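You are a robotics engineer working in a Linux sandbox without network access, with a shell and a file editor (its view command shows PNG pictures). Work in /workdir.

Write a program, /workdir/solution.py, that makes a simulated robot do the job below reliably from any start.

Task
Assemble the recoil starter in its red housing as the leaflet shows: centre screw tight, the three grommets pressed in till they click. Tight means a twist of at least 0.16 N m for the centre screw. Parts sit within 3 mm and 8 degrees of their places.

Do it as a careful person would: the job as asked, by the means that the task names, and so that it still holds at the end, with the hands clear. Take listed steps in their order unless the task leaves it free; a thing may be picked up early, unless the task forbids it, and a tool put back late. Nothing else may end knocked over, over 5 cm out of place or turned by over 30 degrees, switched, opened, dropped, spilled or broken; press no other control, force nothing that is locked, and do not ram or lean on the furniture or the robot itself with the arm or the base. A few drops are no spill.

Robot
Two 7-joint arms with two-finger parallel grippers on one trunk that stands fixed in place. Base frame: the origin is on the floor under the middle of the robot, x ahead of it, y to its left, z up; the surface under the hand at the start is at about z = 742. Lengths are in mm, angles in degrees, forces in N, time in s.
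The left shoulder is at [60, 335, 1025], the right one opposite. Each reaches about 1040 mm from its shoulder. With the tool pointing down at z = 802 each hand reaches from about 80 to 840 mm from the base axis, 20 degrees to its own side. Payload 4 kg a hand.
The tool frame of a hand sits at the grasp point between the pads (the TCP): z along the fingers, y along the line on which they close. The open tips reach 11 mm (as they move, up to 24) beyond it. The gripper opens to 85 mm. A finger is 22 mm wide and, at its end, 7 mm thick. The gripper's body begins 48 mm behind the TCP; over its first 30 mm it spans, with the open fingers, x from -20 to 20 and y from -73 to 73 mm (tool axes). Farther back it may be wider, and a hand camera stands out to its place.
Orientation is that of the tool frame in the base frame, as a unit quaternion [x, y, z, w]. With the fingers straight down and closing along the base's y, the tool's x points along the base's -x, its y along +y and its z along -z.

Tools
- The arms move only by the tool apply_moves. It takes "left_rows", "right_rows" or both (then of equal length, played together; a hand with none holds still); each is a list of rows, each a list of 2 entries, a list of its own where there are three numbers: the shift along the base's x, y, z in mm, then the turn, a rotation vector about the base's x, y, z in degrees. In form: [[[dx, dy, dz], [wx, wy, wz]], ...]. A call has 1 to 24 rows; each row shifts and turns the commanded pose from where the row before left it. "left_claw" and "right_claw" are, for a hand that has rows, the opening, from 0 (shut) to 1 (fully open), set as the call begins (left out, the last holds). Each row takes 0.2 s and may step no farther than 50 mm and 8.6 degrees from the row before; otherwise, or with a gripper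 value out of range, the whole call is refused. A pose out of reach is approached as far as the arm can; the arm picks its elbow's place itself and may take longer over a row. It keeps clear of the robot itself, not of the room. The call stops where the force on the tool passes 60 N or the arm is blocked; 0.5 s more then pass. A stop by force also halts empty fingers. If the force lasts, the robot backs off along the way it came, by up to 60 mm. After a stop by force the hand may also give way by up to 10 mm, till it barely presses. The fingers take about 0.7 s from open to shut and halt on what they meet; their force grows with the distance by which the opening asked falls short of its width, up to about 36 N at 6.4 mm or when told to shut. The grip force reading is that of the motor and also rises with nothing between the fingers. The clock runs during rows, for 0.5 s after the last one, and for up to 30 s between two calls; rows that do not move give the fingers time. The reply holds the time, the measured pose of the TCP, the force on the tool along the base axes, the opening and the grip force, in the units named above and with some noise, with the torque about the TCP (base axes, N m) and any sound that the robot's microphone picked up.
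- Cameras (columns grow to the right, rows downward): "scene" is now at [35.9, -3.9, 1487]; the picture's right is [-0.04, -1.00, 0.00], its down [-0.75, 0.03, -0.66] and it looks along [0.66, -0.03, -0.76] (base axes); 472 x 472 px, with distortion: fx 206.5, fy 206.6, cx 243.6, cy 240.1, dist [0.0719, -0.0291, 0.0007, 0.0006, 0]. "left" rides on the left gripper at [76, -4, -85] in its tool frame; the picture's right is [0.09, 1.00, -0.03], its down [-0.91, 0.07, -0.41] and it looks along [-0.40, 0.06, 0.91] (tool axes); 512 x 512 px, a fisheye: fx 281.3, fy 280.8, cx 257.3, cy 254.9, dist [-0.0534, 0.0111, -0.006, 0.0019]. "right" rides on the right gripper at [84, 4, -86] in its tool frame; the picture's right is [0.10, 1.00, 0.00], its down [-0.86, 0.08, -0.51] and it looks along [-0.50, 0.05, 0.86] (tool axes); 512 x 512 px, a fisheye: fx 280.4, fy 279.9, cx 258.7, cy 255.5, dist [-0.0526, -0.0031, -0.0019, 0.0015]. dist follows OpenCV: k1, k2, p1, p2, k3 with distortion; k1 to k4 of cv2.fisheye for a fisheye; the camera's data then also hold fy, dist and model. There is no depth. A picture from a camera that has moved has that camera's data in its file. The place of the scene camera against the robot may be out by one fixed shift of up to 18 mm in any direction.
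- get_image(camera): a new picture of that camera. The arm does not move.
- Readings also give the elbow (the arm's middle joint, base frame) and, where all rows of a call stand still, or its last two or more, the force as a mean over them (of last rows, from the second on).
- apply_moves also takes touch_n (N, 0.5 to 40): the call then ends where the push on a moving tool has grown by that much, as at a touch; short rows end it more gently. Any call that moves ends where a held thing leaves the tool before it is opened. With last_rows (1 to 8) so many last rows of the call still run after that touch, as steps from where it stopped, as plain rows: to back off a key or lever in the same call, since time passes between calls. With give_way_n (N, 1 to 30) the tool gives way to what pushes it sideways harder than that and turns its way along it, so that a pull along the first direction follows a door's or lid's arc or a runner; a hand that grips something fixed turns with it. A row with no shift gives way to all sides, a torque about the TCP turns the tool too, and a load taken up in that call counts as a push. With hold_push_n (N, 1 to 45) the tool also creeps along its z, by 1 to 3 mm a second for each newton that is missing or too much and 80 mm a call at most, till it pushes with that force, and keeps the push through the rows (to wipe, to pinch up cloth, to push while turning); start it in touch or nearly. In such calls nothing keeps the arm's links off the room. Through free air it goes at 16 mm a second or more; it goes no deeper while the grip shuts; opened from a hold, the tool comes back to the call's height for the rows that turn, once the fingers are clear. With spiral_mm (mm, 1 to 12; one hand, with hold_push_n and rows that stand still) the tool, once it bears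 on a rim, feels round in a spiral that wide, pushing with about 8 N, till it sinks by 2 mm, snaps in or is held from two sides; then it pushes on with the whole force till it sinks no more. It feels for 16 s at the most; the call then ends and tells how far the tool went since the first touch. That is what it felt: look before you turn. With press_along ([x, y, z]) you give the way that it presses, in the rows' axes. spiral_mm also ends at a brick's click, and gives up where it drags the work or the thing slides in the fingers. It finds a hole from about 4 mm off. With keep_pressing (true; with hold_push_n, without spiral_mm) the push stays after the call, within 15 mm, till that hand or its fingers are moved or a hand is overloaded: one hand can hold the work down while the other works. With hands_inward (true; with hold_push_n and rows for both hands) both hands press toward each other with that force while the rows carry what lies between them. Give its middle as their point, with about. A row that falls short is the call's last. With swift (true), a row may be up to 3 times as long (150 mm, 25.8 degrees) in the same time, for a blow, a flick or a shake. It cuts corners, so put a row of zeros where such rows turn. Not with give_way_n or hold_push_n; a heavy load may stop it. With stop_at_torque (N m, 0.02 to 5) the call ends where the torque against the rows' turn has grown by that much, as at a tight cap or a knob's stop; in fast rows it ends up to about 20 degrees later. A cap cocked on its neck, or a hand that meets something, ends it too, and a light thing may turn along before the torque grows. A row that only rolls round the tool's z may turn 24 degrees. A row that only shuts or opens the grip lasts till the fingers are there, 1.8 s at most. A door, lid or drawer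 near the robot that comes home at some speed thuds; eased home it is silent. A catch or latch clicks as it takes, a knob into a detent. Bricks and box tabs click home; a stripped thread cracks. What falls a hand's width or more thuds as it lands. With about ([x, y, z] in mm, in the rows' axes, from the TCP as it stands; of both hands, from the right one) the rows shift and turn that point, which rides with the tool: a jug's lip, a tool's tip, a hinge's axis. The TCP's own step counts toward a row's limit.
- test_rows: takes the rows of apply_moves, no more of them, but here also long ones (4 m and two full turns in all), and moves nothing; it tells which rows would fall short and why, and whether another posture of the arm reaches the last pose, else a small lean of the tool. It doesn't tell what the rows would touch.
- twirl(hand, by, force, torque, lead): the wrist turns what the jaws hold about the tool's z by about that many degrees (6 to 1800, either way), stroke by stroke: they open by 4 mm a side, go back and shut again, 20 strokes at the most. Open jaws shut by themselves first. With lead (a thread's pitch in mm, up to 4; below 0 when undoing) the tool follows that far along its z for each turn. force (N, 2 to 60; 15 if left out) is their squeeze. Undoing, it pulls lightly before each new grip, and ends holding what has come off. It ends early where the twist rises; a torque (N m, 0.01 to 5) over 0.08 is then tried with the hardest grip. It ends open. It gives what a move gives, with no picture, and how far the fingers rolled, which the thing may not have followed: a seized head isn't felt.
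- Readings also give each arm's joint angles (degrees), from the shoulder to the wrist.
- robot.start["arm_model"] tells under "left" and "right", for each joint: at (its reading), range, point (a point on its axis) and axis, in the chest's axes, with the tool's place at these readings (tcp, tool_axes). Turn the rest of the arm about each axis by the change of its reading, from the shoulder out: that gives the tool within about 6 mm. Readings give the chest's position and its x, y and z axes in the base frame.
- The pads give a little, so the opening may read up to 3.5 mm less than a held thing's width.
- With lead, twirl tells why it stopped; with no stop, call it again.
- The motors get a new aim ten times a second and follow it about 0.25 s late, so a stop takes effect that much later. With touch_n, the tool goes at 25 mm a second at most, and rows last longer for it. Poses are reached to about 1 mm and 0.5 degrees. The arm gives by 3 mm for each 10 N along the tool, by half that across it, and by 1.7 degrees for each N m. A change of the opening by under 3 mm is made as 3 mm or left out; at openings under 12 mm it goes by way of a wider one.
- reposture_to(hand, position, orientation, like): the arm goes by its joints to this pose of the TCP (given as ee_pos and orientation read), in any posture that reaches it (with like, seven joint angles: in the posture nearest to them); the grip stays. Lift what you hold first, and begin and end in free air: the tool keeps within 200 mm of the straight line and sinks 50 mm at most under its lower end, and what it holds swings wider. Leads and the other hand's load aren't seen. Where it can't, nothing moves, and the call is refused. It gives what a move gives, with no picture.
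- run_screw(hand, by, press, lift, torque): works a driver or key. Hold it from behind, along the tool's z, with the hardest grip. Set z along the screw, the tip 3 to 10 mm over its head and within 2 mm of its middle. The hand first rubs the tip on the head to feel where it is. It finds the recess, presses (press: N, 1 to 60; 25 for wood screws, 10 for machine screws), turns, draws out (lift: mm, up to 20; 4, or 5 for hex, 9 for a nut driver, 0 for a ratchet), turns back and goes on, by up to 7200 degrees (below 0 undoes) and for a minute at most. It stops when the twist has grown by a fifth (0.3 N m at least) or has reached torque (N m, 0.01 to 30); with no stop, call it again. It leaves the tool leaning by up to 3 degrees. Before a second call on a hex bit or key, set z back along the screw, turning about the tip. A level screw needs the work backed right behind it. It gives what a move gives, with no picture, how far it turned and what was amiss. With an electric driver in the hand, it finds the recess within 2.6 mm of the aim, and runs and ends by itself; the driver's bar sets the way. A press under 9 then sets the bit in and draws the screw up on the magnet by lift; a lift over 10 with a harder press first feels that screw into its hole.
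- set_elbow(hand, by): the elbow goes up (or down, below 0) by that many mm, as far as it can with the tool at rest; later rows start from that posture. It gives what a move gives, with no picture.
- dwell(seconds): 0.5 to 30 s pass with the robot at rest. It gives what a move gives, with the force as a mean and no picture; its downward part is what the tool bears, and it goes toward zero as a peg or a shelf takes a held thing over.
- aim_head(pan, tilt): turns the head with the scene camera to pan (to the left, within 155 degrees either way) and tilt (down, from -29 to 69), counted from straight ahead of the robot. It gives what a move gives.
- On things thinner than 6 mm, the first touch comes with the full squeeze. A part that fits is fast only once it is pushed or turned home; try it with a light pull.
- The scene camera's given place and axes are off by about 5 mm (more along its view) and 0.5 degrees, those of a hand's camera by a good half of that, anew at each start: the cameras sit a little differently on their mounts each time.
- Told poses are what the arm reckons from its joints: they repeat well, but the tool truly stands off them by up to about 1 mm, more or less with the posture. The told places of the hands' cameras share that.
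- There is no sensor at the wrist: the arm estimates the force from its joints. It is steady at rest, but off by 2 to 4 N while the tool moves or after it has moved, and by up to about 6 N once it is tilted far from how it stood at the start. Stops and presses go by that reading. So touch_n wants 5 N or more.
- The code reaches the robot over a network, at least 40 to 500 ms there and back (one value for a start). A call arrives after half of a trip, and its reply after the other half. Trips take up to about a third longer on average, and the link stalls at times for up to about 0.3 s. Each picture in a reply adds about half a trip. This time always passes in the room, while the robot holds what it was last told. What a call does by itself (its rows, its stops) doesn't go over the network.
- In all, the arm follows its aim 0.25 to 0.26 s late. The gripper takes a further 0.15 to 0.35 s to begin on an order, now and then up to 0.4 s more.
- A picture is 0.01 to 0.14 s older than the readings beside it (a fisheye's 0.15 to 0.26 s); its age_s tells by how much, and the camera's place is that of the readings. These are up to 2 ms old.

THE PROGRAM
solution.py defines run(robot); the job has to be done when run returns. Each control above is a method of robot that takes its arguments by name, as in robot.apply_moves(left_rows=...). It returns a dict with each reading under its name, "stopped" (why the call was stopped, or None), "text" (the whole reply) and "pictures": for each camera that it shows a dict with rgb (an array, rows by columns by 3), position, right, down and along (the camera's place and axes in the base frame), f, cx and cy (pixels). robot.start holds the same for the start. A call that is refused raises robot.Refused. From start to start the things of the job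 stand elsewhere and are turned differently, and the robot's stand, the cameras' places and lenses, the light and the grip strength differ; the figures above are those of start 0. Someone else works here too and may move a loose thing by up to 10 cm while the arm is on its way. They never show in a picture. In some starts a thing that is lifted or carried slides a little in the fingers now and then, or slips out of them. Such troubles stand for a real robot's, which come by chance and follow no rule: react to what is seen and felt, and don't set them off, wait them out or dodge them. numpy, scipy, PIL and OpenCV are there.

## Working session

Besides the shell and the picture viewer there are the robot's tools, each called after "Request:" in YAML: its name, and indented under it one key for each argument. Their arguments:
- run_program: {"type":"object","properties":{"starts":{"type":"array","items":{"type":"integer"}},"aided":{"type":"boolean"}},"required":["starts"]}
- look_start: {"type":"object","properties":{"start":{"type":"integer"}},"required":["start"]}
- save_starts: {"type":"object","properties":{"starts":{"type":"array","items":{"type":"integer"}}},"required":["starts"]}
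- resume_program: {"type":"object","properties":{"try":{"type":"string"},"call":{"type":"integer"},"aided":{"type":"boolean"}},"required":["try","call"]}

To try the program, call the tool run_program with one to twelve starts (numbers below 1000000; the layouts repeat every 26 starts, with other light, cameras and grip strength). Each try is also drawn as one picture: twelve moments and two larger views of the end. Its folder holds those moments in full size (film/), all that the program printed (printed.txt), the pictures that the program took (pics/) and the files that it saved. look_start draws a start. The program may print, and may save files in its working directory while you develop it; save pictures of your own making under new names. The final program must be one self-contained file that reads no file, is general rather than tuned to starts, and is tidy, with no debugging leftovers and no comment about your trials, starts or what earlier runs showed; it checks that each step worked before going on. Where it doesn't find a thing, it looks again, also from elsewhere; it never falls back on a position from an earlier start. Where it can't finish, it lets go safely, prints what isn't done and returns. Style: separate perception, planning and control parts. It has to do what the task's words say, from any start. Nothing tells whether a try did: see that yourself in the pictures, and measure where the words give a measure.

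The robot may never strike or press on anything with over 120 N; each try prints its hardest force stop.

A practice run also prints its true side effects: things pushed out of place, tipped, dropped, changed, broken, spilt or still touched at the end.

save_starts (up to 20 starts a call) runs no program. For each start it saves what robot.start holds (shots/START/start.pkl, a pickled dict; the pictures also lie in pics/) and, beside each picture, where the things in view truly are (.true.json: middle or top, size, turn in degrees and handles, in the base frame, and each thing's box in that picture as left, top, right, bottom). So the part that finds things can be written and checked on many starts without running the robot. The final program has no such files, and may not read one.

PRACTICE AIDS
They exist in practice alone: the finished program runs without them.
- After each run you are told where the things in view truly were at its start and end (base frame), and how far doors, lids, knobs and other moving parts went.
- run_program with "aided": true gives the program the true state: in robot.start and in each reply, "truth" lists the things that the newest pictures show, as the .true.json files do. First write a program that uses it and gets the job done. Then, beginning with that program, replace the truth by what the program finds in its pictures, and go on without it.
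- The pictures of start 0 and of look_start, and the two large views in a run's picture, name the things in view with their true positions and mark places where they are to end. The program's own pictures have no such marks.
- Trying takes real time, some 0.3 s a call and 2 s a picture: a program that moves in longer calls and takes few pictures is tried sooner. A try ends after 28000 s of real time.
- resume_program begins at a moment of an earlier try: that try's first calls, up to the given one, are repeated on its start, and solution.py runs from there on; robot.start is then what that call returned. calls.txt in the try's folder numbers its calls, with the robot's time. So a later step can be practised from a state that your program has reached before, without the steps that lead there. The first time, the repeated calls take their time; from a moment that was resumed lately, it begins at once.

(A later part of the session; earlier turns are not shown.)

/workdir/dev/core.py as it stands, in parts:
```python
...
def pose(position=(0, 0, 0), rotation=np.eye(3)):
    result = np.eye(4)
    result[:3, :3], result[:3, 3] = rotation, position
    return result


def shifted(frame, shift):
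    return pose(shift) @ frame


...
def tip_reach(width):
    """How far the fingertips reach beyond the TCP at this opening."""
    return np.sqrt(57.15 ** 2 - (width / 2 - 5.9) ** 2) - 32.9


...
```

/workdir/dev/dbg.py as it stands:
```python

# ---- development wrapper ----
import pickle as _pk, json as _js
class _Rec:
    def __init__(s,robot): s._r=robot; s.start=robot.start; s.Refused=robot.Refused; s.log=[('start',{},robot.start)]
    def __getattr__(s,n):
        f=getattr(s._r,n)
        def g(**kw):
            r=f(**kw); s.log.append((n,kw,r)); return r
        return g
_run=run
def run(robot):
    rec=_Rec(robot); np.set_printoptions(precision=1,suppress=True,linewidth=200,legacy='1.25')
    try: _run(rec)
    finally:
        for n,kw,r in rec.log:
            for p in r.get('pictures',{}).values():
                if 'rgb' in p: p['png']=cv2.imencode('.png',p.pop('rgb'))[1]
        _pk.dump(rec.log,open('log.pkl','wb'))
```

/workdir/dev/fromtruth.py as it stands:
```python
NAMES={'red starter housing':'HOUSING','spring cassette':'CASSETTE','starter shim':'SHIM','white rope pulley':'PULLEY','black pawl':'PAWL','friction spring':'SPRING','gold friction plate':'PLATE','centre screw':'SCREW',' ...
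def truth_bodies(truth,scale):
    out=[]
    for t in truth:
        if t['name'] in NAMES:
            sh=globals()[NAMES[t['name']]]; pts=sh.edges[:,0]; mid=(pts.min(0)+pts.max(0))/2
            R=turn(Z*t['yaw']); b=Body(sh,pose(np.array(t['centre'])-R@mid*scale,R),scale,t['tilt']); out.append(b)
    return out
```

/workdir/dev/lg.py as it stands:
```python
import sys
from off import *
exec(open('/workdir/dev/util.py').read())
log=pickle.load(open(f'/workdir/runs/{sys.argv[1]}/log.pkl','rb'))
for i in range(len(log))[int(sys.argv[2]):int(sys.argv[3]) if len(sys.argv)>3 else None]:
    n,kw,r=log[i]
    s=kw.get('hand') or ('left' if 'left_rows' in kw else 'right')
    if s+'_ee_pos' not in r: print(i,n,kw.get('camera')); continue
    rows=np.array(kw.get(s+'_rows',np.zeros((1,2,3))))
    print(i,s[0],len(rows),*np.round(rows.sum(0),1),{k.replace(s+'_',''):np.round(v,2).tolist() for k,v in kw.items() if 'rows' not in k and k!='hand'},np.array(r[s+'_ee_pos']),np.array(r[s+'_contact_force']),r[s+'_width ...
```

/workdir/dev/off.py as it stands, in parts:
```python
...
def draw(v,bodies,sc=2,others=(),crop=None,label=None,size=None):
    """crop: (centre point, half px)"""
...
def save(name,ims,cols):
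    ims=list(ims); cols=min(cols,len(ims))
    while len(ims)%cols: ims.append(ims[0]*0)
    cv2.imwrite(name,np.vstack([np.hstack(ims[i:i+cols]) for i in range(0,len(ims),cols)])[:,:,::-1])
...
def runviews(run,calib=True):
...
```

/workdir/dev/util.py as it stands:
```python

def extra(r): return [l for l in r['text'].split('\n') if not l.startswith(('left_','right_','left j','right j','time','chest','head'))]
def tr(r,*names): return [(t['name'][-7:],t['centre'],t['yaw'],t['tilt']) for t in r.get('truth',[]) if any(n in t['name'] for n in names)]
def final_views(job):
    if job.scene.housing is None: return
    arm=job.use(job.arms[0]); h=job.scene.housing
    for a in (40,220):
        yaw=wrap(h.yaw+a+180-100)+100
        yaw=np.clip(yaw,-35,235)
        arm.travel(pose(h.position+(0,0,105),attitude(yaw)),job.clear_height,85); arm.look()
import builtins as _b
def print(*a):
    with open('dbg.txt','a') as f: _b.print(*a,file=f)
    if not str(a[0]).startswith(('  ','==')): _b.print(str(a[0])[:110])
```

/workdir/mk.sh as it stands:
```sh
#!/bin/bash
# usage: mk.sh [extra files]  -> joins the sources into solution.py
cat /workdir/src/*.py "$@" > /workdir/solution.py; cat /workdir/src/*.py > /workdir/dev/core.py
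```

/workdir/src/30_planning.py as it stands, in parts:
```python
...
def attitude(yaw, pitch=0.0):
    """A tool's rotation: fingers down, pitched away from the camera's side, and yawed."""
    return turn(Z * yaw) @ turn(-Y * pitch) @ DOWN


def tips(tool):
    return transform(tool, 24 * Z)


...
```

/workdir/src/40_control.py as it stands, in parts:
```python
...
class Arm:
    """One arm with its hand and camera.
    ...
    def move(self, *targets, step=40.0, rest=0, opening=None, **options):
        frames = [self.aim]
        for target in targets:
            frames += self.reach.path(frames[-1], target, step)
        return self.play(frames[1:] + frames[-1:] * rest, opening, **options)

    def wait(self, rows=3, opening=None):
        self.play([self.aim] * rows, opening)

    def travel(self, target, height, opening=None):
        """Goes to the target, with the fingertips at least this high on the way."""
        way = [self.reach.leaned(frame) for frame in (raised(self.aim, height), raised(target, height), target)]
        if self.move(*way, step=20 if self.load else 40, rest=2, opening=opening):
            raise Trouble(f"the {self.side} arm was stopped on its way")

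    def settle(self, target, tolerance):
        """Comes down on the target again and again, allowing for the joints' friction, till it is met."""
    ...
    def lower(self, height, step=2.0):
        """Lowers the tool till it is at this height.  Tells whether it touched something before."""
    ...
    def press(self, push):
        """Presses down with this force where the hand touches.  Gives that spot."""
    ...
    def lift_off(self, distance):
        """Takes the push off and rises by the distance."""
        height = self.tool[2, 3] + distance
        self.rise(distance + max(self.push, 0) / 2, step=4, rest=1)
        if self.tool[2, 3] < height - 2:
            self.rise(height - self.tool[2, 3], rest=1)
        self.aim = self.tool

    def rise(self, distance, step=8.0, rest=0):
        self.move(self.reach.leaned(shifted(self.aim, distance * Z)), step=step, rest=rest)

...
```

Request:
run_program:
  starts: [0,1,2,3,4,7]
  aided: true

```text
start 0: the program ran to its end; ended at 1998 s after 930 calls; force stops 0; side effects: none; picture: runs/026_start0/film.png
truly, at the start (base frame, mm): red starter housing middle [659.0, 16.0, 765.0], turned -87.0 degrees; spring cassette middle [525.0, 104.0, 748.0], turned -54.0 degrees; starter shim middle [629.0, -131.0, 758.0], turned -102.0 degrees; white rope pulley middle [697.0, 169.0, 755.0], turned -102.0 degrees; black pawl middle [710.0, -136.0, 756.0], turned -3.0 degrees; black pawl middle [673.0, -134.0, 756.0], turned 10.0 degrees; friction spring middle [615.0, -186.0, 756.0], turned -74.0 degrees; gold friction plate middle [526.0, 281.0, 747.0], turned -88.0 degrees; centre screw middle [708.0, -164.0, 760.0], turned -84.0 degrees; rubber grommet middle [558.0, -101.0,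 761.0], turned -96.0 degrees; rubber grommet middle [535.0, -151.0, 761.0], turned -94.0 degrees; rubber grommet middle [550.0, -177.0, 761.0], turned -96.0 degrees; orange ring nut middle [625.0, -392.0, 753.0], turned -39.0 degrees; iron impeller middle [529.0, -487.0, 755.0], turned -116.0 degrees; red neck ring middle [615.0, -465.0, 745.0]; grey hose tail middle [726.0, -405.0, 765.0], turned -90.0 degrees
truly, at the end (base frame, mm): red starter housing middle [655.0, 21.0, 765.0], turned -113.0 degrees; white rope pulley middle [648.0, 24.0, 772.0], turned -111.0 degrees; black pawl middle [646.0, 3.0, 782.0], turned -107.0 degrees; gold friction plate middle [647.0, 24.0, 791.0], turned -154.0 degrees; centre screw middle [648.0, 24.0, 785.0], turned 130.0 degrees; rubber grommet middle [597.0, -14.0, 771.0], turned -68.0 degrees; rubber grommet middle [706.0, -1.0, 771.0], turned -94.0 degrees; rubber grommet middle [640.0, 86.0, 771.0], turned -44.0 degrees; iron impeller middle [529.0, -487.0, 755.0], turned -116.0 degrees; new filter middle [558.0, 516.0, 768.0], turned -61.0 degrees; orange ring nut middle [625.0, -392.0, 753.0], turned -39.0 degrees; cream diffuser middle [454.0, -613.0, 768.0], turned -66.0 degrees; red neck ring middle [615.0, -465.0, 745.0]; grey hose tail middle [726.0, -405.0, 765.0], turned -90.0 degrees; blue pump casing middle [664.0, -586.0, 776.0], turned -96.0 degrees; scrap tray middle [772.0, 374.0, 756.0], turned -146.0 degrees
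Trying to find the parts: the housing and the tray were not found.
Trying to fit the friction spring: the friction spring is no longer where it was.
Trying to tighten the screw: the screwdriver slipped out of the fingers.
Trying to tighten the screw: the screwdriver slipped out of the fingers.
The starter is assembled.

start 1: the program ran to its end; ended at 1437 s after 746 calls; force stops 0; side effects: none; picture: runs/026_start1/film.png
truly, at the start (base frame, mm): red starter housing middle [540.0, 53.0, 762.0], turned -114.0 degrees; spring cassette middle [534.0, 364.0, 745.0], turned -40.0 degrees; starter shim middle [590.0, -65.0, 756.0], turned -86.0 degrees; white rope pulley middle [619.0, 250.0, 752.0], turned -99.0 degrees; black pawl middle [681.0, -50.0, 753.0], turned 9.0 degrees; black pawl middle [638.0, -84.0, 753.0], turned -15.0 degrees; friction spring middle [609.0, -111.0, 753.0], turned -121.0 degrees; gold friction plate middle [489.0, 195.0, 744.0], turned -75.0 degrees; centre screw middle [676.0, -101.0, 757.0], turned -84.0 degrees; rubber grommet middle [523.0, -65.0, 758.0], turned -87.0 degrees; rubber grommet middle [509.0, -123.0, 757.0], turned -107.0 degrees; rubber grommet middle [542.0, -141.0, 757.0], turned -82.0 degrees; orange ring nut middle [619.0, -321.0, 750.0], turned -37.0 degrees; iron impeller middle [507.0, -420.0, 753.0], turned -41.0 degrees; red neck ring middle [598.0, -401.0, 742.0]; grey hose tail middle [724.0, -323.0, 762.0], turned -121.0 degrees
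truly, at the end (base frame, mm): red starter housing middle [548.0, 60.0, 762.0], turned -147.0 degrees; white rope pulley middle [544.0, 66.0, 768.0], turned -147.0 degrees; black pawl middle [556.0, 81.0, 777.0], turned 36.0 degrees; black pawl middle [531.0, 50.0, 777.0], turned -153.0 degrees; gold friction plate middle [544.0, 66.0, 786.0], turned -33.0 degrees; centre screw middle [544.0, 66.0, 780.0], turned -68.0 degrees; rubber grommet middle [484.0, 63.0, 767.0], turned -43.0 degrees; rubber grommet middle [577.0, 16.0, 767.0], turned -112.0 degrees; rubber grommet middle [571.0, 120.0, 767.0], turned -77.0 degrees; new filter middle [492.0, 475.0, 764.0], turned -56.0 degrees; iron impeller middle [507.0, -420.0, 753.0], turned -41.0 degrees; cream diffuser middle [496.0, -566.0, 765.0], turned -31.0 degrees; red neck ring middle [598.0, -401.0, 742.0]; orange ring nut middle [619.0, -321.0, 750.0], turned -37.0 degrees; scrap tray middle [657.0, 447.0, 755.0], turned -80.0 degrees; grey hose tail middle [724.0, -323.0, 762.0], turned -121.0 degrees
The starter is assembled.

start 2: the program ran to its end; ended at 1442 s after 792 calls; force stops 0; side effects: none; picture: runs/026_start2/film.png
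truly, at the start (base frame, mm): red starter housing middle [578.0, -19.0, 761.0], turned -71.0 degrees; spring cassette middle [466.0, 165.0, 743.0], turned -63.0 degrees; starter shim middle [597.0, -148.0, 754.0], turned -101.0 degrees; white rope pulley middle [646.0, 185.0, 751.0], turned -89.0 degrees; black pawl middle [666.0, -119.0, 752.0], turned 7.0 degrees; black pawl middle [624.0, -115.0, 752.0], turned -14.0 degrees; friction spring middle [579.0, -186.0, 752.0], turned -103.0 degrees; gold friction plate middle [474.0, 255.0, 742.0], turned -79.0 degrees; centre screw middle [643.0, -214.0, 756.0], turned -77.0 degrees; rubber grommet middle [500.0, -118.0, 756.0], turned -82.0 degrees; rubber grommet middle [503.0, -147.0, 756.0], turned -103.0 degrees; rubber grommet middle [491.0, -199.0, 756.0], turned -76.0 degrees; orange ring nut middle [531.0, -347.0, 749.0], turned -38.0 degrees; iron impeller middle [474.0, -488.0, 751.0], turned -92.0 degrees; red neck ring middle [568.0, -478.0, 741.0]; grey hose tail middle [678.0, -474.0, 761.0], turned -140.0 degrees
truly, at the end (base frame, mm): red starter housing middle [586.0, -21.0, 761.0], turned -115.0 degrees; white rope pulley middle [579.0, -18.0, 767.0], turned -112.0 degrees; black pawl middle [580.0, 3.0, 777.0], turned 69.0 degrees; black pawl middle [577.0, -38.0, 777.0], turned -110.0 degrees; gold friction plate middle [579.0, -18.0, 786.0], turned -176.0 degrees; centre screw middle [579.0, -18.0, 780.0], turned -160.0 degrees; rubber grommet middle [573.0, 44.0, 766.0], turned -81.0 degrees; rubber grommet middle [528.0, -54.0, 766.0], turned -109.0 degrees; rubber grommet middle [635.0, -44.0, 766.0], turned -95.0 degrees; orange ring nut middle [531.0, -347.0, 749.0], turned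 -38.0 degrees; iron impeller middle [474.0, -488.0, 751.0], turned -92.0 degrees; new filter middle [607.0, 427.0, 764.0], turned -48.0 degrees; red neck ring middle [568.0, -478.0, 741.0]; cream diffuser middle [515.0, -584.0, 764.0], turned -137.0 degrees; grey hose tail middle [678.0, -474.0, 761.0], turned -140.0 degrees; scrap tray middle [733.0, 446.0, 753.0], turned -81.0 degrees
Trying to tighten the screw: the screwdriver slipped out of the fingers.
The starter is assembled.

start 3: the program ran to its end; ended at 450 s after 143 calls; force stops 0; side effects: none; picture: runs/026_start3/film.png
truly, at the start (base frame, mm): red starter housing middle [676.0, 37.0, 770.0], turned -96.0 degrees; spring cassette middle [599.0, 157.0, 754.0], turned -105.0 degrees; starter shim middle [687.0, -84.0, 766.0], turned -94.0 degrees; white rope pulley middle [763.0, 136.0, 761.0], turned -92.0 degrees; black pawl middle [752.0, -87.0, 762.0], turned -11.0 degrees; black pawl middle [726.0, -91.0, 762.0], turned -1.0 degrees; friction spring middle [682.0, -130.0, 762.0], turned -99.0 degrees; gold friction plate middle [767.0, 328.0, 753.0], turned -85.0 degrees; centre screw middle [766.0, -123.0, 766.0], turned -84.0 degrees; rubber grommet middle [608.0, -58.0, 766.0], turned -103.0 degrees; rubber grommet middle [620.0, -100.0, 766.0], turned -96.0 degrees; rubber grommet middle [616.0, -135.0, 766.0], turned -96.0 degrees; orange ring nut middle [625.0, -310.0, 760.0], turned -73.0 degrees; iron impeller middle [523.0, -438.0, 762.0], turned -130.0 degrees; red neck ring middle [731.0, -434.0, 752.0]; grey hose tail middle [800.0, -371.0, 772.0], turned -115.0 degrees
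truly, at the end (base frame, mm): red starter housing middle [676.0, 37.0, 770.0], turned -96.0 degrees; spring cassette middle [666.0, 38.0, 758.0], turned -96.0 degrees; starter shim middle [742.0, -24.0, 750.0], turned -76.0 degrees; white rope pulley middle [763.0, 136.0, 761.0], turned -92.0 degrees; black pawl middle [752.0, -87.0, 762.0], turned -11.0 degrees; black pawl middle [726.0, -91.0, 762.0], turned -1.0 degrees; gold friction plate middle [767.0, 328.0, 753.0], turned -85.0 degrees; centre screw middle [766.0, -123.0, 766.0], turned -84.0 degrees; rubber grommet middle [608.0, -58.0, 766.0], turned -103.0 degrees; rubber grommet middle [620.0, -100.0, 766.0], turned -96.0 degrees; rubber grommet middle [616.0, -135.0, 766.0], turned -96.0 degrees; iron impeller middle [523.0, -438.0, 762.0], turned -130.0 degrees; orange ring nut middle [625.0, -310.0, 760.0], turned -73.0 degrees; cream diffuser middle [536.0, -589.0, 775.0], turned -117.0 degrees; new filter middle [685.0, 572.0, 775.0], turned -53.0 degrees; red neck ring middle [731.0, -434.0, 752.0]
Trying to fit the shim: the fingers missed the shim.
Trying to fit the shim: the shim slipped out of the fingers.
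Trying to fit the shim: the fingers missed the shim.
Trying to fit the shim: the fingers missed the shim.
Trying to fit the shim: the shim cannot be gripped as it lies.
Not done: fit the shim, fit the rope pulley, fit the pawl, fit the pawl, fit the friction spring, fit the fric

start 4: the program ran to its end; ended at 1223 s after 694 calls; force stops 0; side effects: none; picture: runs/026_start4/film.png
truly, at the start (base frame, mm): red starter housing middle [586.0, 28.0, 766.0], turned -100.0 degrees; spring cassette middle [462.0, 313.0, 748.0], turned -28.0 degrees; starter shim middle [617.0, -71.0, 762.0], turned -92.0 degrees; white rope pulley middle [653.0, 227.0, 756.0], turned -86.0 degrees; black pawl middle [640.0, -104.0, 757.0], turned -17.0 degrees; black pawl middle [677.0, -105.0, 757.0], turned 18.0 degrees; friction spring middle [607.0, -133.0, 757.0], turned -59.0 degrees; gold friction plate middle [499.0, 168.0, 747.0], turned -81.0 degrees; centre screw middle [701.0, -125.0, 765.0], turned -78.0 degrees; rubber grommet middle [513.0, -62.0, 761.0], turned -97.0 degrees; rubber grommet middle [519.0, -106.0, 761.0], turned -103.0 degrees; rubber grommet middle [529.0, -165.0, 762.0], turned -77.0 degrees; orange ring nut middle [567.0, -335.0, 753.0], turned -49.0 degrees; cross screwdriver middle [746.0, 125.0, 758.0], turned -101.0 degrees; scrap tray middle [695.0, 460.0, 757.0], turned -89.0 degrees; new filter middle [512.0, 580.0, 770.0], turned -69.0 degrees
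truly, at the end (base frame, mm): red starter housing middle [595.0, 28.0, 766.0], turned -147.0 degrees; white rope pulley middle [591.0, 34.0, 773.0], turned -145.0 degrees; black pawl middle [578.0, 17.0, 783.0], turned -150.0 degrees; black pawl middle [603.0, 51.0, 783.0], turned 37.0 degrees; gold friction plate middle [591.0, 35.0, 792.0], turned -179.0 degrees; centre screw middle [591.0, 34.0, 785.0], turned 100.0 degrees; rubber grommet middle [619.0, 91.0, 771.0], turned -104.0 degrees; rubber grommet middle [527.0, 30.0, 771.0], turned -109.0 degrees; rubber grommet middle [626.0, -19.0, 771.0], turned -102.0 degrees; orange ring nut middle [567.0, -335.0, 753.0], turned -49.0 degrees; iron impeller middle [522.0, -483.0, 755.0], turned -89.0 degrees; new filter middle [512.0, 580.0, 770.0], turned -69.0 degrees; red neck ring middle [637.0, -446.0, 745.0]; cream diffuser middle [513.0, -628.0, 768.0], turned -64.0 degrees; scrap tray middle [695.0, 460.0, 757.0], turned -89.0 degrees; blue pump casing middle [698.0, -543.0, 776.0], turned -105.0 degrees
The starter is assembled.

start 7: the program ran to its end; ended at 1340 s after 726 calls; force stops 0; side effects: none; picture: runs/026_start7/film.png
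truly, at the start (base frame, mm): red starter housing middle [628.0, 76.0, 754.0], turned -89.0 degrees; spring cassette middle [504.0, 194.0, 737.0], turned -52.0 degrees; starter shim middle [625.0, -54.0, 750.0], turned -84.0 degrees; white rope pulley middle [669.0, 280.0, 744.0], turned -124.0 degrees; black pawl middle [696.0, -50.0, 745.0], turned 7.0 degrees; black pawl middle [658.0, -93.0, 745.0], turned 11.0 degrees; friction spring middle [594.0, -112.0, 745.0], turned -91.0 degrees; gold friction plate middle [473.0, 306.0, 736.0], turned -65.0 degrees; centre screw middle [698.0, -120.0, 753.0], turned -88.0 degrees; rubber grommet middle [553.0, -55.0, 750.0], turned -88.0 degrees; rubber grommet middle [534.0, -89.0, 749.0], turned -68.0 degrees; rubber grommet middle [540.0, -128.0, 749.0], turned -101.0 degrees; orange ring nut middle [608.0, -301.0, 742.0], turned -137.0 degrees; iron impeller middle [507.0, -398.0, 744.0], turned -56.0 degrees; red neck ring middle [688.0, -406.0, 734.0]; cross screwdriver middle [754.0, 26.0, 746.0], turned -96.0 degrees
truly, at the end (base frame, mm): red starter housing middle [631.0, 85.0, 754.0], turned -114.0 degrees; white rope pulley middle [624.0, 87.0, 760.0], turned -112.0 degrees; black pawl middle [622.0, 68.0, 769.0], turned -114.0 degrees; gold friction plate middle [624.0, 87.0, 778.0], turned -160.0 degrees; centre screw middle [624.0, 87.0, 771.0], turned 131.0 degrees; rubber grommet middle [577.0, 52.0, 758.0], turned -40.0 degrees; rubber grommet middle [618.0, 146.0, 758.0], turned -141.0 degrees; rubber grommet middle [678.0, 64.0, 758.0], turned -113.0 degrees; iron impeller middle [507.0, -398.0, 744.0], turned -56.0 degrees; cream diffuser middle [545.0, -555.0, 756.0], turned -123.0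 degrees; orange ring nut middle [608.0, -301.0, 742.0], turned -137.0 degrees; new filter middle [508.0, 585.0, 756.0], turned -96.0 degrees; red neck ring middle [688.0, -406.0, 734.0]; scrap tray middle [690.0, 464.0, 748.0], turned -135.0 degrees; blue pump casing middle [694.0, -569.0, 764.0], turned -107.0 degrees; grey hose tail middle [761.0, -390.0, 753.0], turned -103.0 degrees
The starter is assembled.
```

```bash
cd /workdir && ls runs | tail -6 && cut -c1-150 runs/026_start3/dbg.txt | sed -n 28,90p
```

```text
026_start0
026_start1
026_start2
026_start3
026_start4
026_start7
  sits [-0.1  0.   0.5] 0.5 0.3 0.92
== fit the shim 50
  see shim [687.7 -84.9 765.3] 32 1 0.88
  grasp right 13.0 [ 12.  -6. -26.] [ 27.  12. -66.] [-0.8  0.4 -0.8] 9 False
  down False [0.1 0.6 0.1]
  width -27.9
Trying to fit the shim: the fingers missed the shim.
== fit the shim 65
  stray (684, -68, 764, 0, 0.85, 0.7) (667, 20, 754, 44, 0.79, 0.0) (663, 16, 758, 51, 0.7, 0.52)
  see shim [683.9 -67.9 763.7] 0 0 0.85
  see shim [684.4 -68.  763.3] 17 0 0.89
  grasp right 4.9 [  3.  -2. -10.] [ 14.   6. -66.] [-7.9  1.4  0. ] 9 False
  down False [-0.2 -0.2 -0.2]
  width -0.7
  in hand 0.51 0.55 [-0.   0.1  0. ] [ 0.2 -1.1  6.5]
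  load [-0.3  0.4 -0. ] [ 0.1 -1.3  0.7] 0.51 27.2
Trying to fit the shim: the shim slipped out of the fingers.
== fit the shim 89
  stray (743, -24, 748, 0, 0.98, 0.98) (655, 21, 757, 52, 0.71, 0.0) (668, 15, 757, 52, 0.73, 0.54)
  see shim [742.8 -23.8 747. ] 0 0 0.98
  see shim [742.4 -24.  748.3] 1 0 0.87
  grasp right 57.5 [-1. -0. 20.] [-0.  0. -6.] [-7.1 -2.6  1.8] 5 False
  down True [-0.3 -0.8 -0.4]
  width -27.9
Trying to fit the shim: the fingers missed the shim.
== fit the shim 110
  stray (742, -24, 748, 0, 0.97, 0.97) (758, -145, 759, 2, 0.66, 0.37) (682, 23, 753, 59, 0.8, 0.0)
  see shim [742.5 -24.  747.5] 0 0 0.97
  see shim [741.9 -24.3 749.1] 2 0 0.86
  grasp right 36.6 [ 2. -5. 20.] [-1. -7. -6.] [7.1 2.6 1. ] 9 False
  down False [ 0.3 -0.3 -0.1]
  width -27.9
Trying to fit the shim: the fingers missed the shim.
== fit the shim 128
  stray (743, -25, 746, 0, 0.9, 0.89) (669, 37, 753, 0, 0.0, 0.0) (840, 28, 750, 0, 0.1, 0.0)
  see shim [743.3 -24.9 745.2] 0 0 0.9
Trying to fit the shim: the shim cannot be gripped as it lies.
Not done: fit the shim, fit the rope pulley, fit the pawl, fit the pawl, fit the friction spring, fit the friction plate, fit the centre screw, run th
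```

```bash
cd /workdir && sed -n 1,8p runs/026_start0/dbg.txt; awk '/== tighten/{p=1} /== fit grommet 1/{p=0} p' runs/026_start0/dbg.txt | grep -v "housing \[\|  drive \[" | cut -c1-150; echo; awk '/== tighten/{p=1} /== fit grommet 1/{p=0} p' runs/026_start2/dbg.txt | grep -v "housing \[\|  drive \[" | cut -c1-150
```

```text
== find the parts 0
  find housing [650.1  15.5 742.7] 1.01 0.68
  find tray (array([ 624.4, -141.8,  743.5]), 0.34)
Trying to find the parts: the housing and the tray were not found.
== find the parts 16
  find housing [649.9  15.3 742.6] 1.01 0.68
  find tray (array([ 622.1, -145.8,  742.8]), 0.68)
  see pulley [695.4 168.7 743.6] 0 78 0.68
== tighten the screw 559
  see driver [734.1 -64.4 746.7] 87 73 0.59
  shift driver [-8.  0.  0.] 15
  see driver [737.1 -64.9 740.6] 84 74 0.63
  driver grip [ -7. -10.   0.] 65.57358085160534 3 1.037
  down False [ 0.1 -0.7  0.3]
  width 0.9
  in hand 0.59 0.59 [-0. -0.  0.] [-0. -0.  0.]
  load [-0.7 -0.3  0. ] [ 0.   0.  -0.1] 0.59 34.6
  see driver [756.2 -72.1 744.5] 86 83 0.7
  see driver [755.3 -72.3 747.3] 86 84 0.77
  driver grip [-49.2  -0.2   0. ] 77.03293623222856 3 1.04
  down False [-0.4  0.5 -0.1]
  width 0.8
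  in hand 0.71 0.72 [ 0.  -0.  -0.1] [ 0. -0.  0.]
  load [-0.3 -0.8 -0.5] [ 0.1  0.2 -0.1] 0.71 34.6
Trying to tighten the screw: the screwdriver slipped out of the fingers.
== tighten the screw 605
  see driver [802.4 -78.8 740.4] 84 79 0.67
  shift driver [-24.   0.   0.] 10
  see driver [804.6 -78.6 738.2] 83 84 0.61
  driver grip [ -6.  -18.9   0. ] 74.37316183306709 10 1.034
  down False [ 0.4 -0.4  0.2]
  width -1.6
  in hand 0.43 0.43 [ 0.  0. -0.] [ 0.  0. -0.]
  load [-0.4 -0.8 -0.8] [ 0.1  0.4 -0.4] 0.43 32.0
Trying to tighten the screw: the screwdriver slipped out of the fingers.
== tighten the screw 628
  see driver [809.5 -79.6 745.5] 86 79 0.62
  shift driver [-8.  0.  0.] 15
  see driver [810.8 -78.8 741.1] 84 65 0.67
  driver grip [ -7.3 -18.6   0. ] 73.98584813189078 3 1.034
  down False [-0.8 -0.4  0.1]
  width -1.6
  in hand 0.65 0.65 [-0. -0.  0.] [-0.  0.  0.]
  load [-0.8  0.3 -1.2] [-0.   0.7  0.2] 0.65 32.0
  see driver [828.4 -82.6 744.3] 85 93 0.65
  see driver [826.8 -83.6 748.1] 87 94 0.56
  driver grip [-49.5  -9.9   0. ] 83.02413607179594 3 1.041
  down False [ 0.  -0.5 -0. ]
  width -3.1
  in hand 0.65 0.64 [ 0.2  0.  -0.4] [ 0.  -0.2 -0.1]
  load [-0.3 -1.  -0.2] [ 0.4 -0.5 -0.3] 0.65 30.7
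  in hand 0.6 0.6 [ 0.1  0.  -0.1] [ 0.  -0.1 -0. ]
  load [-0.4  0.2  0. ] [-0.1 -0.3  0.1] 0.6 30.4
  tip True [ 1.   0.3 -3.9] 55 -50 call 683
== put the screwdriver back 699
  see driver [829.6 -82.7 744.7] 85 89 0.66
  driver off [49.7 -9.1  2.2] 24.29317126508633
  see driver [828.4 -82.9 746.8] 87 49 0.58
  driver grip [ -4.8 -15.9   0. ] 88.66027992760476 5 1.04
  down False [ 0.5 -0.1  0.2]
  width -2.4
  in hand 0.63 0.65 [-0.3 -0.   0.8] [ 0.  -0.5  0.1]
  load [-0.7  2.2  4.1] [-0.2 -1.6  0.9] 0.63 31.4
  see driver [738.1 -64.9 742. ] 84 73 0.66
  driver off [ 0.7 -0.9  1.4] 0.08971243245876549

== tighten the screw 460
  see driver [ 725.  -153.3  742.5] 86 71 0.64
  shift driver [0. 0. 0.] 5
  see driver [ 726.2 -151.8  738.9] 85 52 0.61
  driver grip [ -6.3 -10.6   0. ] 72.99723135097538 6 1.021
  down False [ 0.5 -0.1 -0.6]
  width 1.2
  in hand 0.35 0.36 [-0.1  0.   0.9] [ 0.  -0.6  0.1]
  load [ 0.2  0.1 -0.9] [-0.   0.9  0.1] 0.35 34.4
  see driver [ 729.6 -153.7  744.6] 87 87 0.63
  see driver [ 731.7 -152.9  741.9] 85 87 0.54
  driver grip [-48.5   0.5   0. ] 70.57444665565966 7 1.012
  down False [ 0.6  0.4 -0.1]
  width 1.1
  in hand 0.76 0.77 [0.1 0.  0.1] [-0.   0.5 -0. ]
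  load [ 2.   1.2 -0.7] [-0.5  0.9  0.4] 0.76 34.0
Trying to tighten the screw: the screwdriver slipped out of the fingers.
== tighten the screw 511
  see driver [ 724.6 -154.7  742.9] 87 70 0.66
  shift driver [0. 0. 0.] 5
  see driver [ 725.9 -154.6  740.2] 86 78 0.62
  driver grip [ -6.6 -10.5   0. ] 73.66984182994827 7 1.016
  down False [ 0.2 -0.2  0.2]
  width 1.0
  in hand 0.42 0.53 [-0.3  0.5  0.7] [-0.  -0.4  0.4]
  load [-0.2  1.3 -1.3] [-0.1  0.7  0.6] 0.42 34.0
  see driver [ 732.8 -156.9  743. ] 87 88 0.65
  see driver [ 733.6 -157.   742.6] 86 75 0.7
  driver grip [-48.9   0.8   0. ] 73.10517006718706 7 1.016
  down False [-0.5  0.1  0.1]
  width 1.0
  in hand 0.77 0.77 [-0. -0.  0.] [0. 0. 0.]
  load [ 1.3  0.5 -0.8] [-0.3  0.8  0.2] 0.77 34.0
  in hand 0.65 0.66 [-0.1  0.   0.1] [-0.   0.1 -0. ]
  load [-0.1  0.3  0.2] [-0.1  0.2  0. ] 0.65 34.0
  tip True [-0.2  0.7 -0.7] 64 -56 call 572
== put the screwdriver back 597
  see driver [ 732.1 -155.8  744. ] 87 85 0.64
  driver off [-0.7 -2.9  2.2] 4.057501316897708
```

```bash
cd /workdir && ./py dev/lg.py 026_start0 596 603 | cut -c1-220; echo; ./py dev/lg.py 026_start0 620 626| cut -c1-220; echo;  ./py dev/lg.py 026_start2 502 508| cut -c1-220; echo; ./py dev/lg.py 026_start3 58 64| cut -c1-220; echo; ./py dev/lg.py 026_start3 82 87| cut -c1-220; cat dev/rel.py
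```

```text
596
597
598
599
600
601
602

620
621
622
623
624
625

502
503
504
505
506
507

58
59
60
61
62
63

82
83
84
85
86
# usage: rel.py RUN name from to : the thing's true middle in the tool frame
import sys
from off import *
log=pickle.load(open(f'/workdir/runs/{sys.argv[1]}/log.pkl','rb')); last=None
np.set_printoptions(precision=1)
for i in range(int(sys.argv[3]),min(len(log),int(sys.argv[4]))):
    n,kw,r=log[i]
    s=kw.get('camera') or kw.get('hand') or ('left' if 'left_rows' in kw else 'right')
    if s+'_ee_pos' not in r: continue
    T=toolof(r,s); ts=[t for t in r.get('truth',[]) if sys.argv[2] in t['name']]
    if not ts: continue
    t=min(ts,key=lambda t:norm(np.array(t['centre'])-T[:3,3]))
    print(i,s[0],round(r['time'],1),'z',round(T[2,3]),transform(inv(T),t['centre']),round(wrap(t['yaw']-azimuth(-T[:3,0]))),t['tilt'],r[s+'_width'],r[s+'_grip_force'],(r['stopped'] or '')[:40])
```

```bash
cd /workdir && rm -f dbg.txt && sed -i "s#^exec(open('/workdir/dev/util.py').read())#exec(open('/workdir/dev/util.py').read().split('import builtins')[0])#" dev/lg.py && ./py dev/lg.py 026_start0 598 602 | cut -c1-200; echo; ./py dev/lg.py 026_start0 621 625| cut -c1-200; echo;  ./py dev/lg.py 026_start2 504 508| cut -c1-200; echo; ./py dev/lg.py 026_start3 58 62| cut -c1-200; echo; ./py dev/lg.py 026_start3 82 86| cut -c1-200
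cat > /tmp/t.py <<'E'
from off import *
V,log=runviews('026_start3'); ims=[]
for i in [k for k in V if 50<k<64 or 96<k<110 or 122<k<128]:
    t=[t for t in V[i].truth if 'shim' in t['name']]
    c=t[0]['centre'] if t else tips(V[i].tool)
    ims.append(draw(V[i],[],crop=(c,70),size=330,label=str(i)))
save('/tmp/a.png',ims,4)
E
./py /tmp/t.py
```

```text
598 l 6 [ 0.  0. -6.] [ 0. -0.  0.] {} [778.  106.8 793.9] [2.  0.8 1.6] 44.9 []
599 l 13 [  0.    0.  -23.9] [ 0.  0. -0.] {'touch_n': 6.0} [777.6 107.2 769.9] [1.3 0.3 0.8] 44.9 []
600 l 6 [0. 0. 0.] [-0. -0. -0.] {'claw': 0.0} [777.8 107.4 770.4] [1.7 0.7 1.1] 34.6 []
601 get_image left

621 l 13 [  0.   0. -24.] [0. 0. 0.] {'touch_n': 6.0} [835.7  83.1 776.5] [-0.1 -0.1  3.5] 44.6 []
622 l 2 [ 0.   0.  -0.4] [ 0.  0. -0.] {'touch_n': 6.0} [835.6  83.  776.3] [ 0.3 -0.3  2.7] 44.6 []
623 l 6 [0. 0. 0.] [ 0. -0. -0.] {'claw': 0.0} [835.4  83.  775.9] [ 0.2 -0.3  1.7] 32.0 []
624 get_image left

504 l 6 [ 0.  0. -6.] [-0.  0.  0.] {} [765.3  21.7 795.3] [ 1.  -1.5 -1.7] 43.6 []
505 l 14 [  0.    0.  -24.8] [ 0. -0. -0.] {'touch_n': 6.0} [766.2  21.8 770.5] [ 3.  -1.  -0.2] 43.6 []
506 l 6 [0. 0. 0.] [-0.  0. -0.] {'claw': 0.0} [766.2  21.9 770.5] [ 3.2 -0.8  0. ] 34.0 []
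507 get_image left

58 r 6 [ 0.  0. -6.] [-0.  0.  0.] {} [685.7 -89.7 801.5] [ 0.7  1.4 -0.3] 37.2 []
59 r 1 [-0.5  0.3  5.9] [-0.  0.  0.] {} [685.3 -88.9 807.6] [0.  1.4 1. ] 37.2 []
60 r 6 [ 0.  0. -6.] [-0.  0.  0.] {} [685.  -88.9 802. ] [1.6 1.  0.8] 37.2 []
61 r 9 [  0.    0.  -14.6] [-0.  0. -0.] {'touch_n': 6.0} [685.2 -88.7 787.5] [ 0.3  0.9 -1.2] 37.2 []

82 r 6 [ 0.  0. -6.] [ 0. -0. -0.] {} [676.6 -68.2 798.8] [ 0.5  1.6 -0.1] 37.2 []
83 r 8 [  0.   0. -14.] [-0.  0. -0.] {'touch_n': 6.0} [676.3 -68.  784.6] [-0.7  1.3 -0.2] 37.2 []
84 r 6 [0. 0. 0.] [ 0. -0. -0.] {'claw': 0.0} [676.4 -68.2 785.6] [0.  0.6 1.3] 27.2 []
85 get_image right
```

View /tmp/a.png

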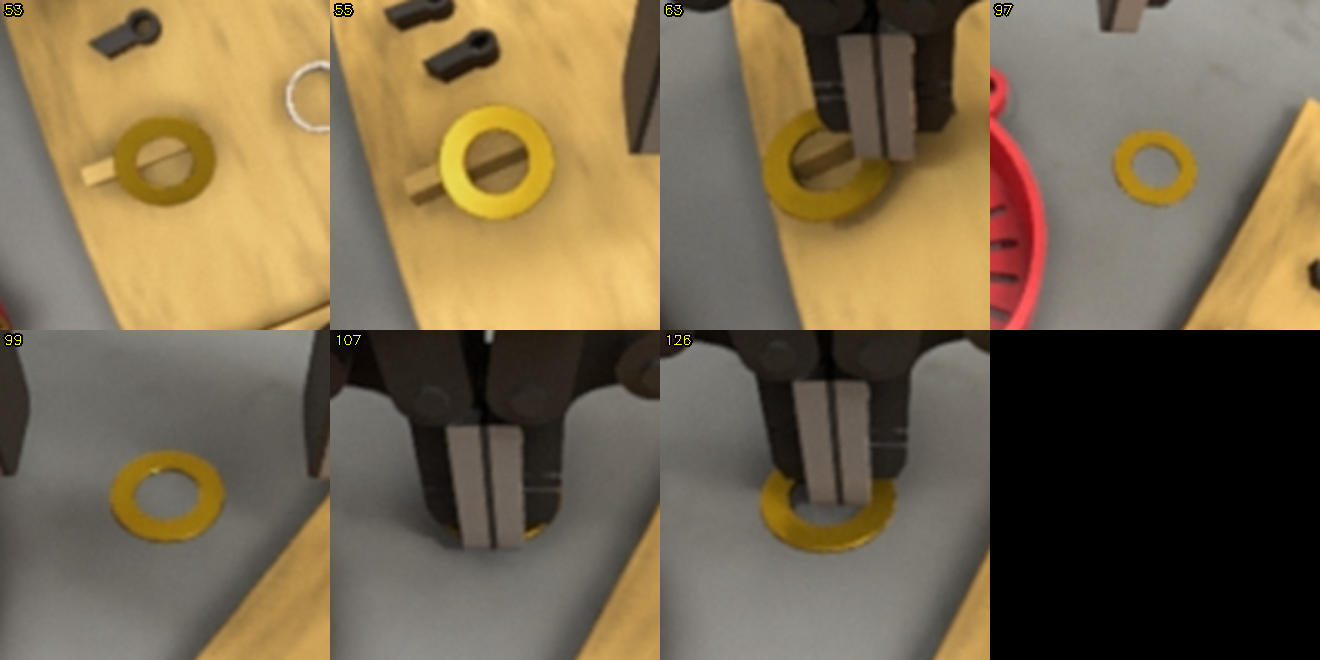

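```bash
cd /workdir && ./py dev/lg.py 026_start0 602 604 | cut -c1-200; echo; ./py dev/lg.py 026_start0 625 627| cut -c1-200; echo;  ./py dev/lg.py 026_start2 508 510| cut -c1-200; echo; ./py dev/lg.py 026_start3 62 63| cut -c1-200; echo; ./py dev/lg.py 026_start3 86 88| cut -c1-200; echo; ./py dev/lg.py 026_start3 103 108| cut -c1-200; ./py dev/rel.py 026_start3 shim 60 64;  ./py dev/rel.py 026_start3 shim 83 88; ./py dev/rel.py 026_start3 shim 103 108; grep -n "def tip_reach" -A14 src/10_geometry.py; grep -n "^SHIM\|^TRAY" -A2 src/10_geometry.py; for s in 0 1 2 4 7; do awk '/== fit the shim/{p=1} /== fit the rope/{p=0} p' runs/026_start$s/dbg.txt | grep "see\|grasp\|width\|load" | cut -c1-120 | tr '\n' ';'; echo; done
```

```text
602 l 7 [ 0.  0. 20.] [ 0.  0. -0.] {} [778.1 106.9 790. ] [ 2.5  0.6 -0.4] 34.6 []
603 l 24 [-101.   -58.   210.2] [ 43.4 -63.6 -38.1] {} [777.4 107.  851.3] [1.5 0.5 1. ] 0.0 ['in row 4 (left hand): the held thing left the tool; the commanded p']

625 l 7 [ 0.   0.  20.8] [0. 0. 0.] {} [835.3  83.4 796.8] [ 0.6 -0.5  0.7] 21.1 ['in row 7 (left hand): the held thing left the tool; the commanded p']
626 l 3 [0. 0. 0.] [0. 0. 0.] {} [835.2  83.5 797.7] [0.2 0.2 3.6] 0.0 []

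508 l 7 [ 0.   0.  20.9] [ 0. -0. -0.] {} [765.6  21.5 791.2] [ 2.6 -0.3 -2.2] 34.0 []
509 l 24 [-163.   -32.   204.1] [ 50.5 -61.4 -35.5] {} [764.8  21.4 851.3] [ 3.2 -1.1 -2.1] 0.0 ['in row 4 (left hand): the held thing left the tool; the commanded p']

62 r 6 [0. 0. 0.] [-0.  0. -0.] {'claw': 0.0} [685.2 -88.6 789.7] [0.  0.5 3.2] 0.0 []

86 r 7 [ 0.   0.  20.7] [-0.  0.  0.] {} [676.9 -67.5 806.2] [ 0.2  0.8 -1.5] 27.2 []
87 r 15 [-25.   43.8  47.9] [  9.9  17.7 -54.8] {} [670.5 -56.5 854.2] [-0.3  0.5 -0.1] 0.0 ['hud', 'in row 6 (right hand): the held thing left the tool; the commanded ']

103 r 11 [  0.    0.  -18.2] [-0.  0. -0.] {'touch_n': 6.0} [733.7 -27.7 773.1] [0.1 0.3 2.4] 32.8 ['in row 11 (right hand): the force on the tool changed by as much as']
104 r 3 [ 0.   0.  -2.3] [-0.  0. -0.] {} [733.8 -27.7 773. ] [-0.6 -0.2  4.1] 32.8 []
105 r 3 [-0.1 -0.  -1.7] [-0.  0.  0.] {} [733.8 -27.7 773. ] [-1.6 -0.6  6.7] 32.8 []
106 r 6 [0. 0. 0.] [-0.  0.  0.] {'claw': 0.0} [734.9 -27.1 774.5] [-1.   1.1  6.3] 0.0 []
107 get_image right
60 r 178.9 z 802 [ 0.4 -3.1 36.3] -68 29 37.2 0.1 
61 r 181.2 z 788 [ 0.5 -0.  22.1] -68 29 37.2 0.1 
62 r 183.6 z 790 [ 8.4 13.1 26.4] -71 7 0.0 28.6 
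83 r 230.0 z 785 [-6.8  1.2 20.9] -82 21 37.2 0.1 
84 r 232.2 z 786 [-6.6  1.3 21.9] -82 23 27.2 37.7 
86 r 234.4 z 806 [-6.2  0.5 21.5] -82 23 27.2 37.4 
87 r 235.9 z 854 [-56.6  46.9 101.1] -55 157 0.0 28.7 stopped in row 6 (right hand): the held 
103 r 306.8 z 773 [-7.6  1.7 23.8] -97 180 32.8 0.2 stopped in row 11 (right hand): the forc
104 r 308.0 z 773 [-7.4  1.7 23.7] -97 180 32.8 0.1 
105 r 309.4 z 773 [-7.4  1.7 23.7] -97 180 32.8 0.1 
106 r 311.9 z 774 [-6.9  1.1 25.2] -96 180 0.0 28.4 
331:def tip_reach(width):
332-    """How far the fingertips reach beyond the TCP at this opening."""
333-    return np.sqrt(57.15 ** 2 - (width / 2 - 5.9) ** 2) - 32.9
334-
335-
336-def hand_boxes(width):
337-    """Centres and half sizes, in the tool frame, of boxes that hold the hand's +y half."""
338-    inner, tip = width / 2, tip_reach(width)
339-    spans = np.array([[(-11, 11), (inner, inner + 7.5), (tip - 37.5, tip)],
340-                      [(-8, 8), (inner + 6, inner + 13.5), (tip - 40, tip - 9)],
341-                      [(-20, 20), (inner + 1, inner + 33), (tip - 70, tip - 37)],
342-                      [(-24, 24), (-1, 64), (-80, -46)]])
343-    return spans.mean(2), (spans[..., 1] - spans[..., 0]) / 2
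344-
345-
303:SHIM = Shape("shim", Tube(8.55, 15, 0, 1.6))
304-PULLEY = Shape("rope pulley", Tube(8.4, 48, 0, 9.9), Tube(8.4, 28, 9.9, 19),
305-               *(solid for s in (1, -1) for solid in (
--
321:TRAY = Shape("tray", box((-59, 59), (-109, 109), (0, 10)), box((-53, 53), (-80.5, -58.5), (10, 19)),
322-             box((24, 46), (69, 91), (10, 26)), box((-49, -10), (2.4, 8.2), (10, 18)), period=360)
323-
  see shim [ 628.4 -129.8  757.1] 23 -1 0.81;  grasp right 7.1 [   0.   -2. -110.] [  1. -22.   3.] [-0.4 -1.  -1.8] 9 False;  width -0.3;  load [0.2 0.3 0. ] [ 0.1 -0.3 -1.2] 0.57 30.0;  load [ 0.1 -0.1  0.1] [-0.  -0.9  0.2] 0.8 30.0;
  see shim [590.  -65.3 755. ] 25 1 0.89;  grasp right 21.5 [ -9. -10.  18.] [-2. 15.  6.] [ 3.6  1.3 -1. ] 9 False;  width -1.0;  load [ 0.3 -0.2  0.1] [-0.1  1.1 -0.8] 0.49 28.0;  load [ 0.1 -0.   0.1] [-0.1 -0.2 -0.6] 0.91 28.0;
  see shim [ 597.2 -147.9  751.4] 20 0 0.81;  grasp right 7.8 [  5.  -2. -90.] [ -0. -15.  -1.] [ 0.   3.4 -2. ] 9 False;  width -0.9;  load [-0.8 -0.1 -0.1] [ 0.2  1.6 -2.1] 0.81 29.2;  load [ 0.  -0.2  0. ] [-0.   0.1  0.5] 0.78 29.2;
  see shim [617.6 -71.1 760.8] 2 0 0.77;  grasp right 0.1 [  2.   1. -60.] [  0.   0. -10.] [-0. -0. -3.] 9 False;  width -0.2;  load [-0.3 -0.1  0. ] [ 0.1  0.9 -0. ] 0.62 30.7;  load [-0.1  0.3  0. ] [ 0.1 -1.   0. ] 0.71 30.7;
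  see shim [624.  -54.4 748.2] 2 0 0.77;  grasp right 0.1 [  2.   1. -60.] [-0.  0.  1.] [ 0. -0. -3.] 9 False;  width -0.5;  load [-0.2 -0.2  0. ] [ 0.   1.6 -0. ] 0.7 28.0;  load [ 0.1  0.1 -0. ] [ 0.  -2.2  0. ] 0.72 28.0;
```

```bash
cd /workdir && ls dev; head -12 dev/exp8.py | cut -c1-220; sed -n 97,101p runs/026_start3/calls.txt | cut -c1-150
```

```text
a1.py
a2.py
a3.py
a4.py
a5.py
a6.py
a7.py
a8.py
base.py
core.py
crop.py
dbg.py
dbg.txt
ed.py
efit.py
exp1.py
exp2.py
exp3.py
exp4.py
exp5.py
exp6.py
exp7.py
exp8.py
exp9.py
fromtruth.py
geo.py
h53.pkl
lg.py
m1.py
m2.py
m3.py
m4.py
m5.py
m6.py
m7.py
m8.py
m9.py
mont.py
off.py
par.sh
rel.py
s1.py
scr.py
t1.py
t2.py
truth.py
util.py
v1.py
v2.py
v3.py
v4.py
v5.py
v6.py
v7.py
v8.py
v9.py

def setup(robot):
    arm,r=Arm(robot,'left'),Arm(robot,'right')
    F=np.array([[-0.7728, 0.1507, -0.6164, 96.4496], [0.1736, 0.9845, 0.0231, -3.9454], [0.6104, -0.0891, -0.7871, 146.2911], [0.0, 0.0, 0.0, 1.0]])
    arm.load=Body(DRIVER,F,0.9938); return arm,r
def run(robot):
    arm,r=setup(robot); head=np.array([532.3,55.3,788.5])
    r.travel(pose((420,-380,1000),attitude(0)),860,85)
    def step(a,f):
        tip=arm.held.point(-Z); d=(head-tip)*0.5; d[2]=-(f-arm.force[2])/4
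        arm.move(shifted(turned(arm.aim,-Z*a,arm.load.carried(arm.aim).point(-Z)),d),step=2,rest=1)
        return round(100*(arm.torque+np.cross(arm.tool[:3,3]-arm.held.point(-Z),arm.force)/1000)[2])
97 280.5 s get_image
98 282.6 s apply_moves
99 282.7 s get_image
100 301.4 s apply_moves
101 302.2 s apply_moves
```

```bash
cd /workdir && cat > dev/exp10.py <<'E'

def run(robot):
    arm=Arm(robot,'right'); W=27.9
    def shim():
        r=robot.get_image(camera='right'); t=[t for t in r['truth'] if 'shim' in t['name']]
        return (np.array(t[0]['centre'],float),t[0]['tilt']) if t else (None,None)
    c,_=shim()
    for pitch,play,push,mode in ((0,12,7,'one'),(0,12,16,'one'),(25,12,7,'one'),(25,12,16,'one'),(0,12,9,'stage'),(25,12,9,'stage'),(45,12,9,'one'),(0,12,28,'one')):
        off=-11 if pitch else 0
        R=attitude(20,pitch); low=max((1,-1),key=lambda s:-(R@(s*X))[2])
        tool=pose(c,R)@pose((off*low,0,-tip_reach(W)))
        arm.travel(shifted(tool,14*Z),0,W+play); arm.settle(shifted(tool,6*Z),0.6)
        t=arm.lower(tool[2,3]-6,step=1.5); z0=arm.tool[2,3]-tool[2,3]
        arm.press(push); p0=arm.push; z1=arm.tool[2,3]-tool[2,3]
        if mode=='stage':
            arm.wait(5,W+3); arm.wait(5,W-3)
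        else: arm.wait(6,0)
        w=arm.width; z2=arm.tool[2,3]-tool[2,3]
        arm.lift_off(6); s,tl=shim()
        print('r',)
        _b.print(pitch,push,mode,t,np.round([z0,z1,z2,p0],1),'w',w,arm.width,None if s is None else s-c,tl)
        arm.move(shifted(arm.aim,-4*Z),step=2); arm.wait(5,W+20); arm.rise(25,rest=2); s,tl=shim()
        if s is not None: c=np.array([*s[:2],c[2]])
E
./mk.sh dev/util.py dev/exp10.py dev/dbg.py
```

```text
(no output)
```

Request:
resume_program:
  try: "026_start3"
  call: 100
  aided: true

```text
start 3: the program ran to its end; ended at 507 s after 144 calls; force stops 0; side effects: none; picture: runs/027_start3/film.png
truly, at the start (base frame, mm): red starter housing middle [676.0, 37.0, 770.0], turned -96.0 degrees; spring cassette middle [599.0, 157.0, 754.0], turned -105.0 degrees; starter shim middle [687.0, -84.0, 766.0], turned -94.0 degrees; white rope pulley middle [763.0, 136.0, 761.0], turned -92.0 degrees; black pawl middle [752.0, -87.0, 762.0], turned -11.0 degrees; black pawl middle [726.0, -91.0, 762.0], turned -1.0 degrees; friction spring middle [682.0, -130.0, 762.0], turned -99.0 degrees; gold friction plate middle [767.0, 328.0, 753.0], turned -85.0 degrees; centre screw middle [766.0, -123.0, 766.0], turned -84.0 degrees; rubber grommet middle [608.0, -58.0, 766.0], turned -103.0 degrees; rubber grommet middle [620.0, -100.0, 766.0], turned -96.0 degrees; rubber grommet middle [616.0, -135.0, 766.0], turned -96.0 degrees; orange ring nut middle [625.0, -310.0, 760.0], turned -73.0 degrees; iron impeller middle [523.0, -438.0, 762.0], turned -130.0 degrees; red neck ring middle [731.0, -434.0, 752.0]; grey hose tail middle [800.0, -371.0, 772.0], turned -115.0 degrees
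truly, at the end (base frame, mm): red starter housing middle [674.0, 38.0, 770.0], turned -96.0 degrees; spring cassette middle [665.0, 39.0, 758.0], turned -96.0 degrees; starter shim middle [734.0, -22.0, 750.0], turned -85.0 degrees; white rope pulley middle [763.0, 136.0, 761.0], turned -92.0 degrees; black pawl middle [752.0, -87.0, 762.0], turned -11.0 degrees; black pawl middle [726.0, -91.0, 762.0], turned -1.0 degrees; friction spring middle [682.0, -130.0, 762.0], turned -99.0 degrees; gold friction plate middle [767.0, 328.0, 753.0], turned -85.0 degrees; centre screw middle [766.0, -123.0, 766.0], turned -84.0 degrees; rubber grommet middle [608.0, -59.0, 766.0], turned -105.0 degrees; rubber grommet middle [620.0, -100.0, 766.0], turned -96.0 degrees; rubber grommet middle [616.0, -135.0, 766.0], turned -96.0 degrees; cross screwdriver middle [849.0, 101.0, 763.0], turned -88.0 degrees; recoil starter leaflet middle [992.0, 92.0, 874.0], turned -100.0 degrees; orange ring nut middle [625.0, -310.0, 760.0], turned -73.0 degrees; grey hose tail middle [800.0, -371.0, 772.0], turned -115.0 degrees
r
0 7 one True [-2.  -2.1  0.8  5.7] w 0.0 0.0 [-1.  0.  0.] 180
r
0 16 one True [-1.7 -1.9  0.7 14.3] w 0.0 0.0 None None
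r
25 7 one True [-2.5 -2.5 -1.2  5.8] w 26.5 26.5 [-1.  0.  6.] 180
r
25 16 one True [-2.3 -2.5 -1.3 13.6] w 26.5 26.5 [-2.  1.  5.] 180
r
0 9 stage True [-2.1 -2.1  0.1  8.8] w 24.8 24.4 [0. 0. 0.] 180
r
25 9 stage True [-2.5 -2.5 -1.3  7.7] w 26.7 25.2 None None
r
45 9 one True [-1.4 -1.8 -0.9  7.5] w 26.7 26.7 [-1.  1.  6.] 180
r
0 28 one True [-1.8 -1.6  0.6 26. ] w 0.0 0.0 [-4.  1.  0.] 180
```

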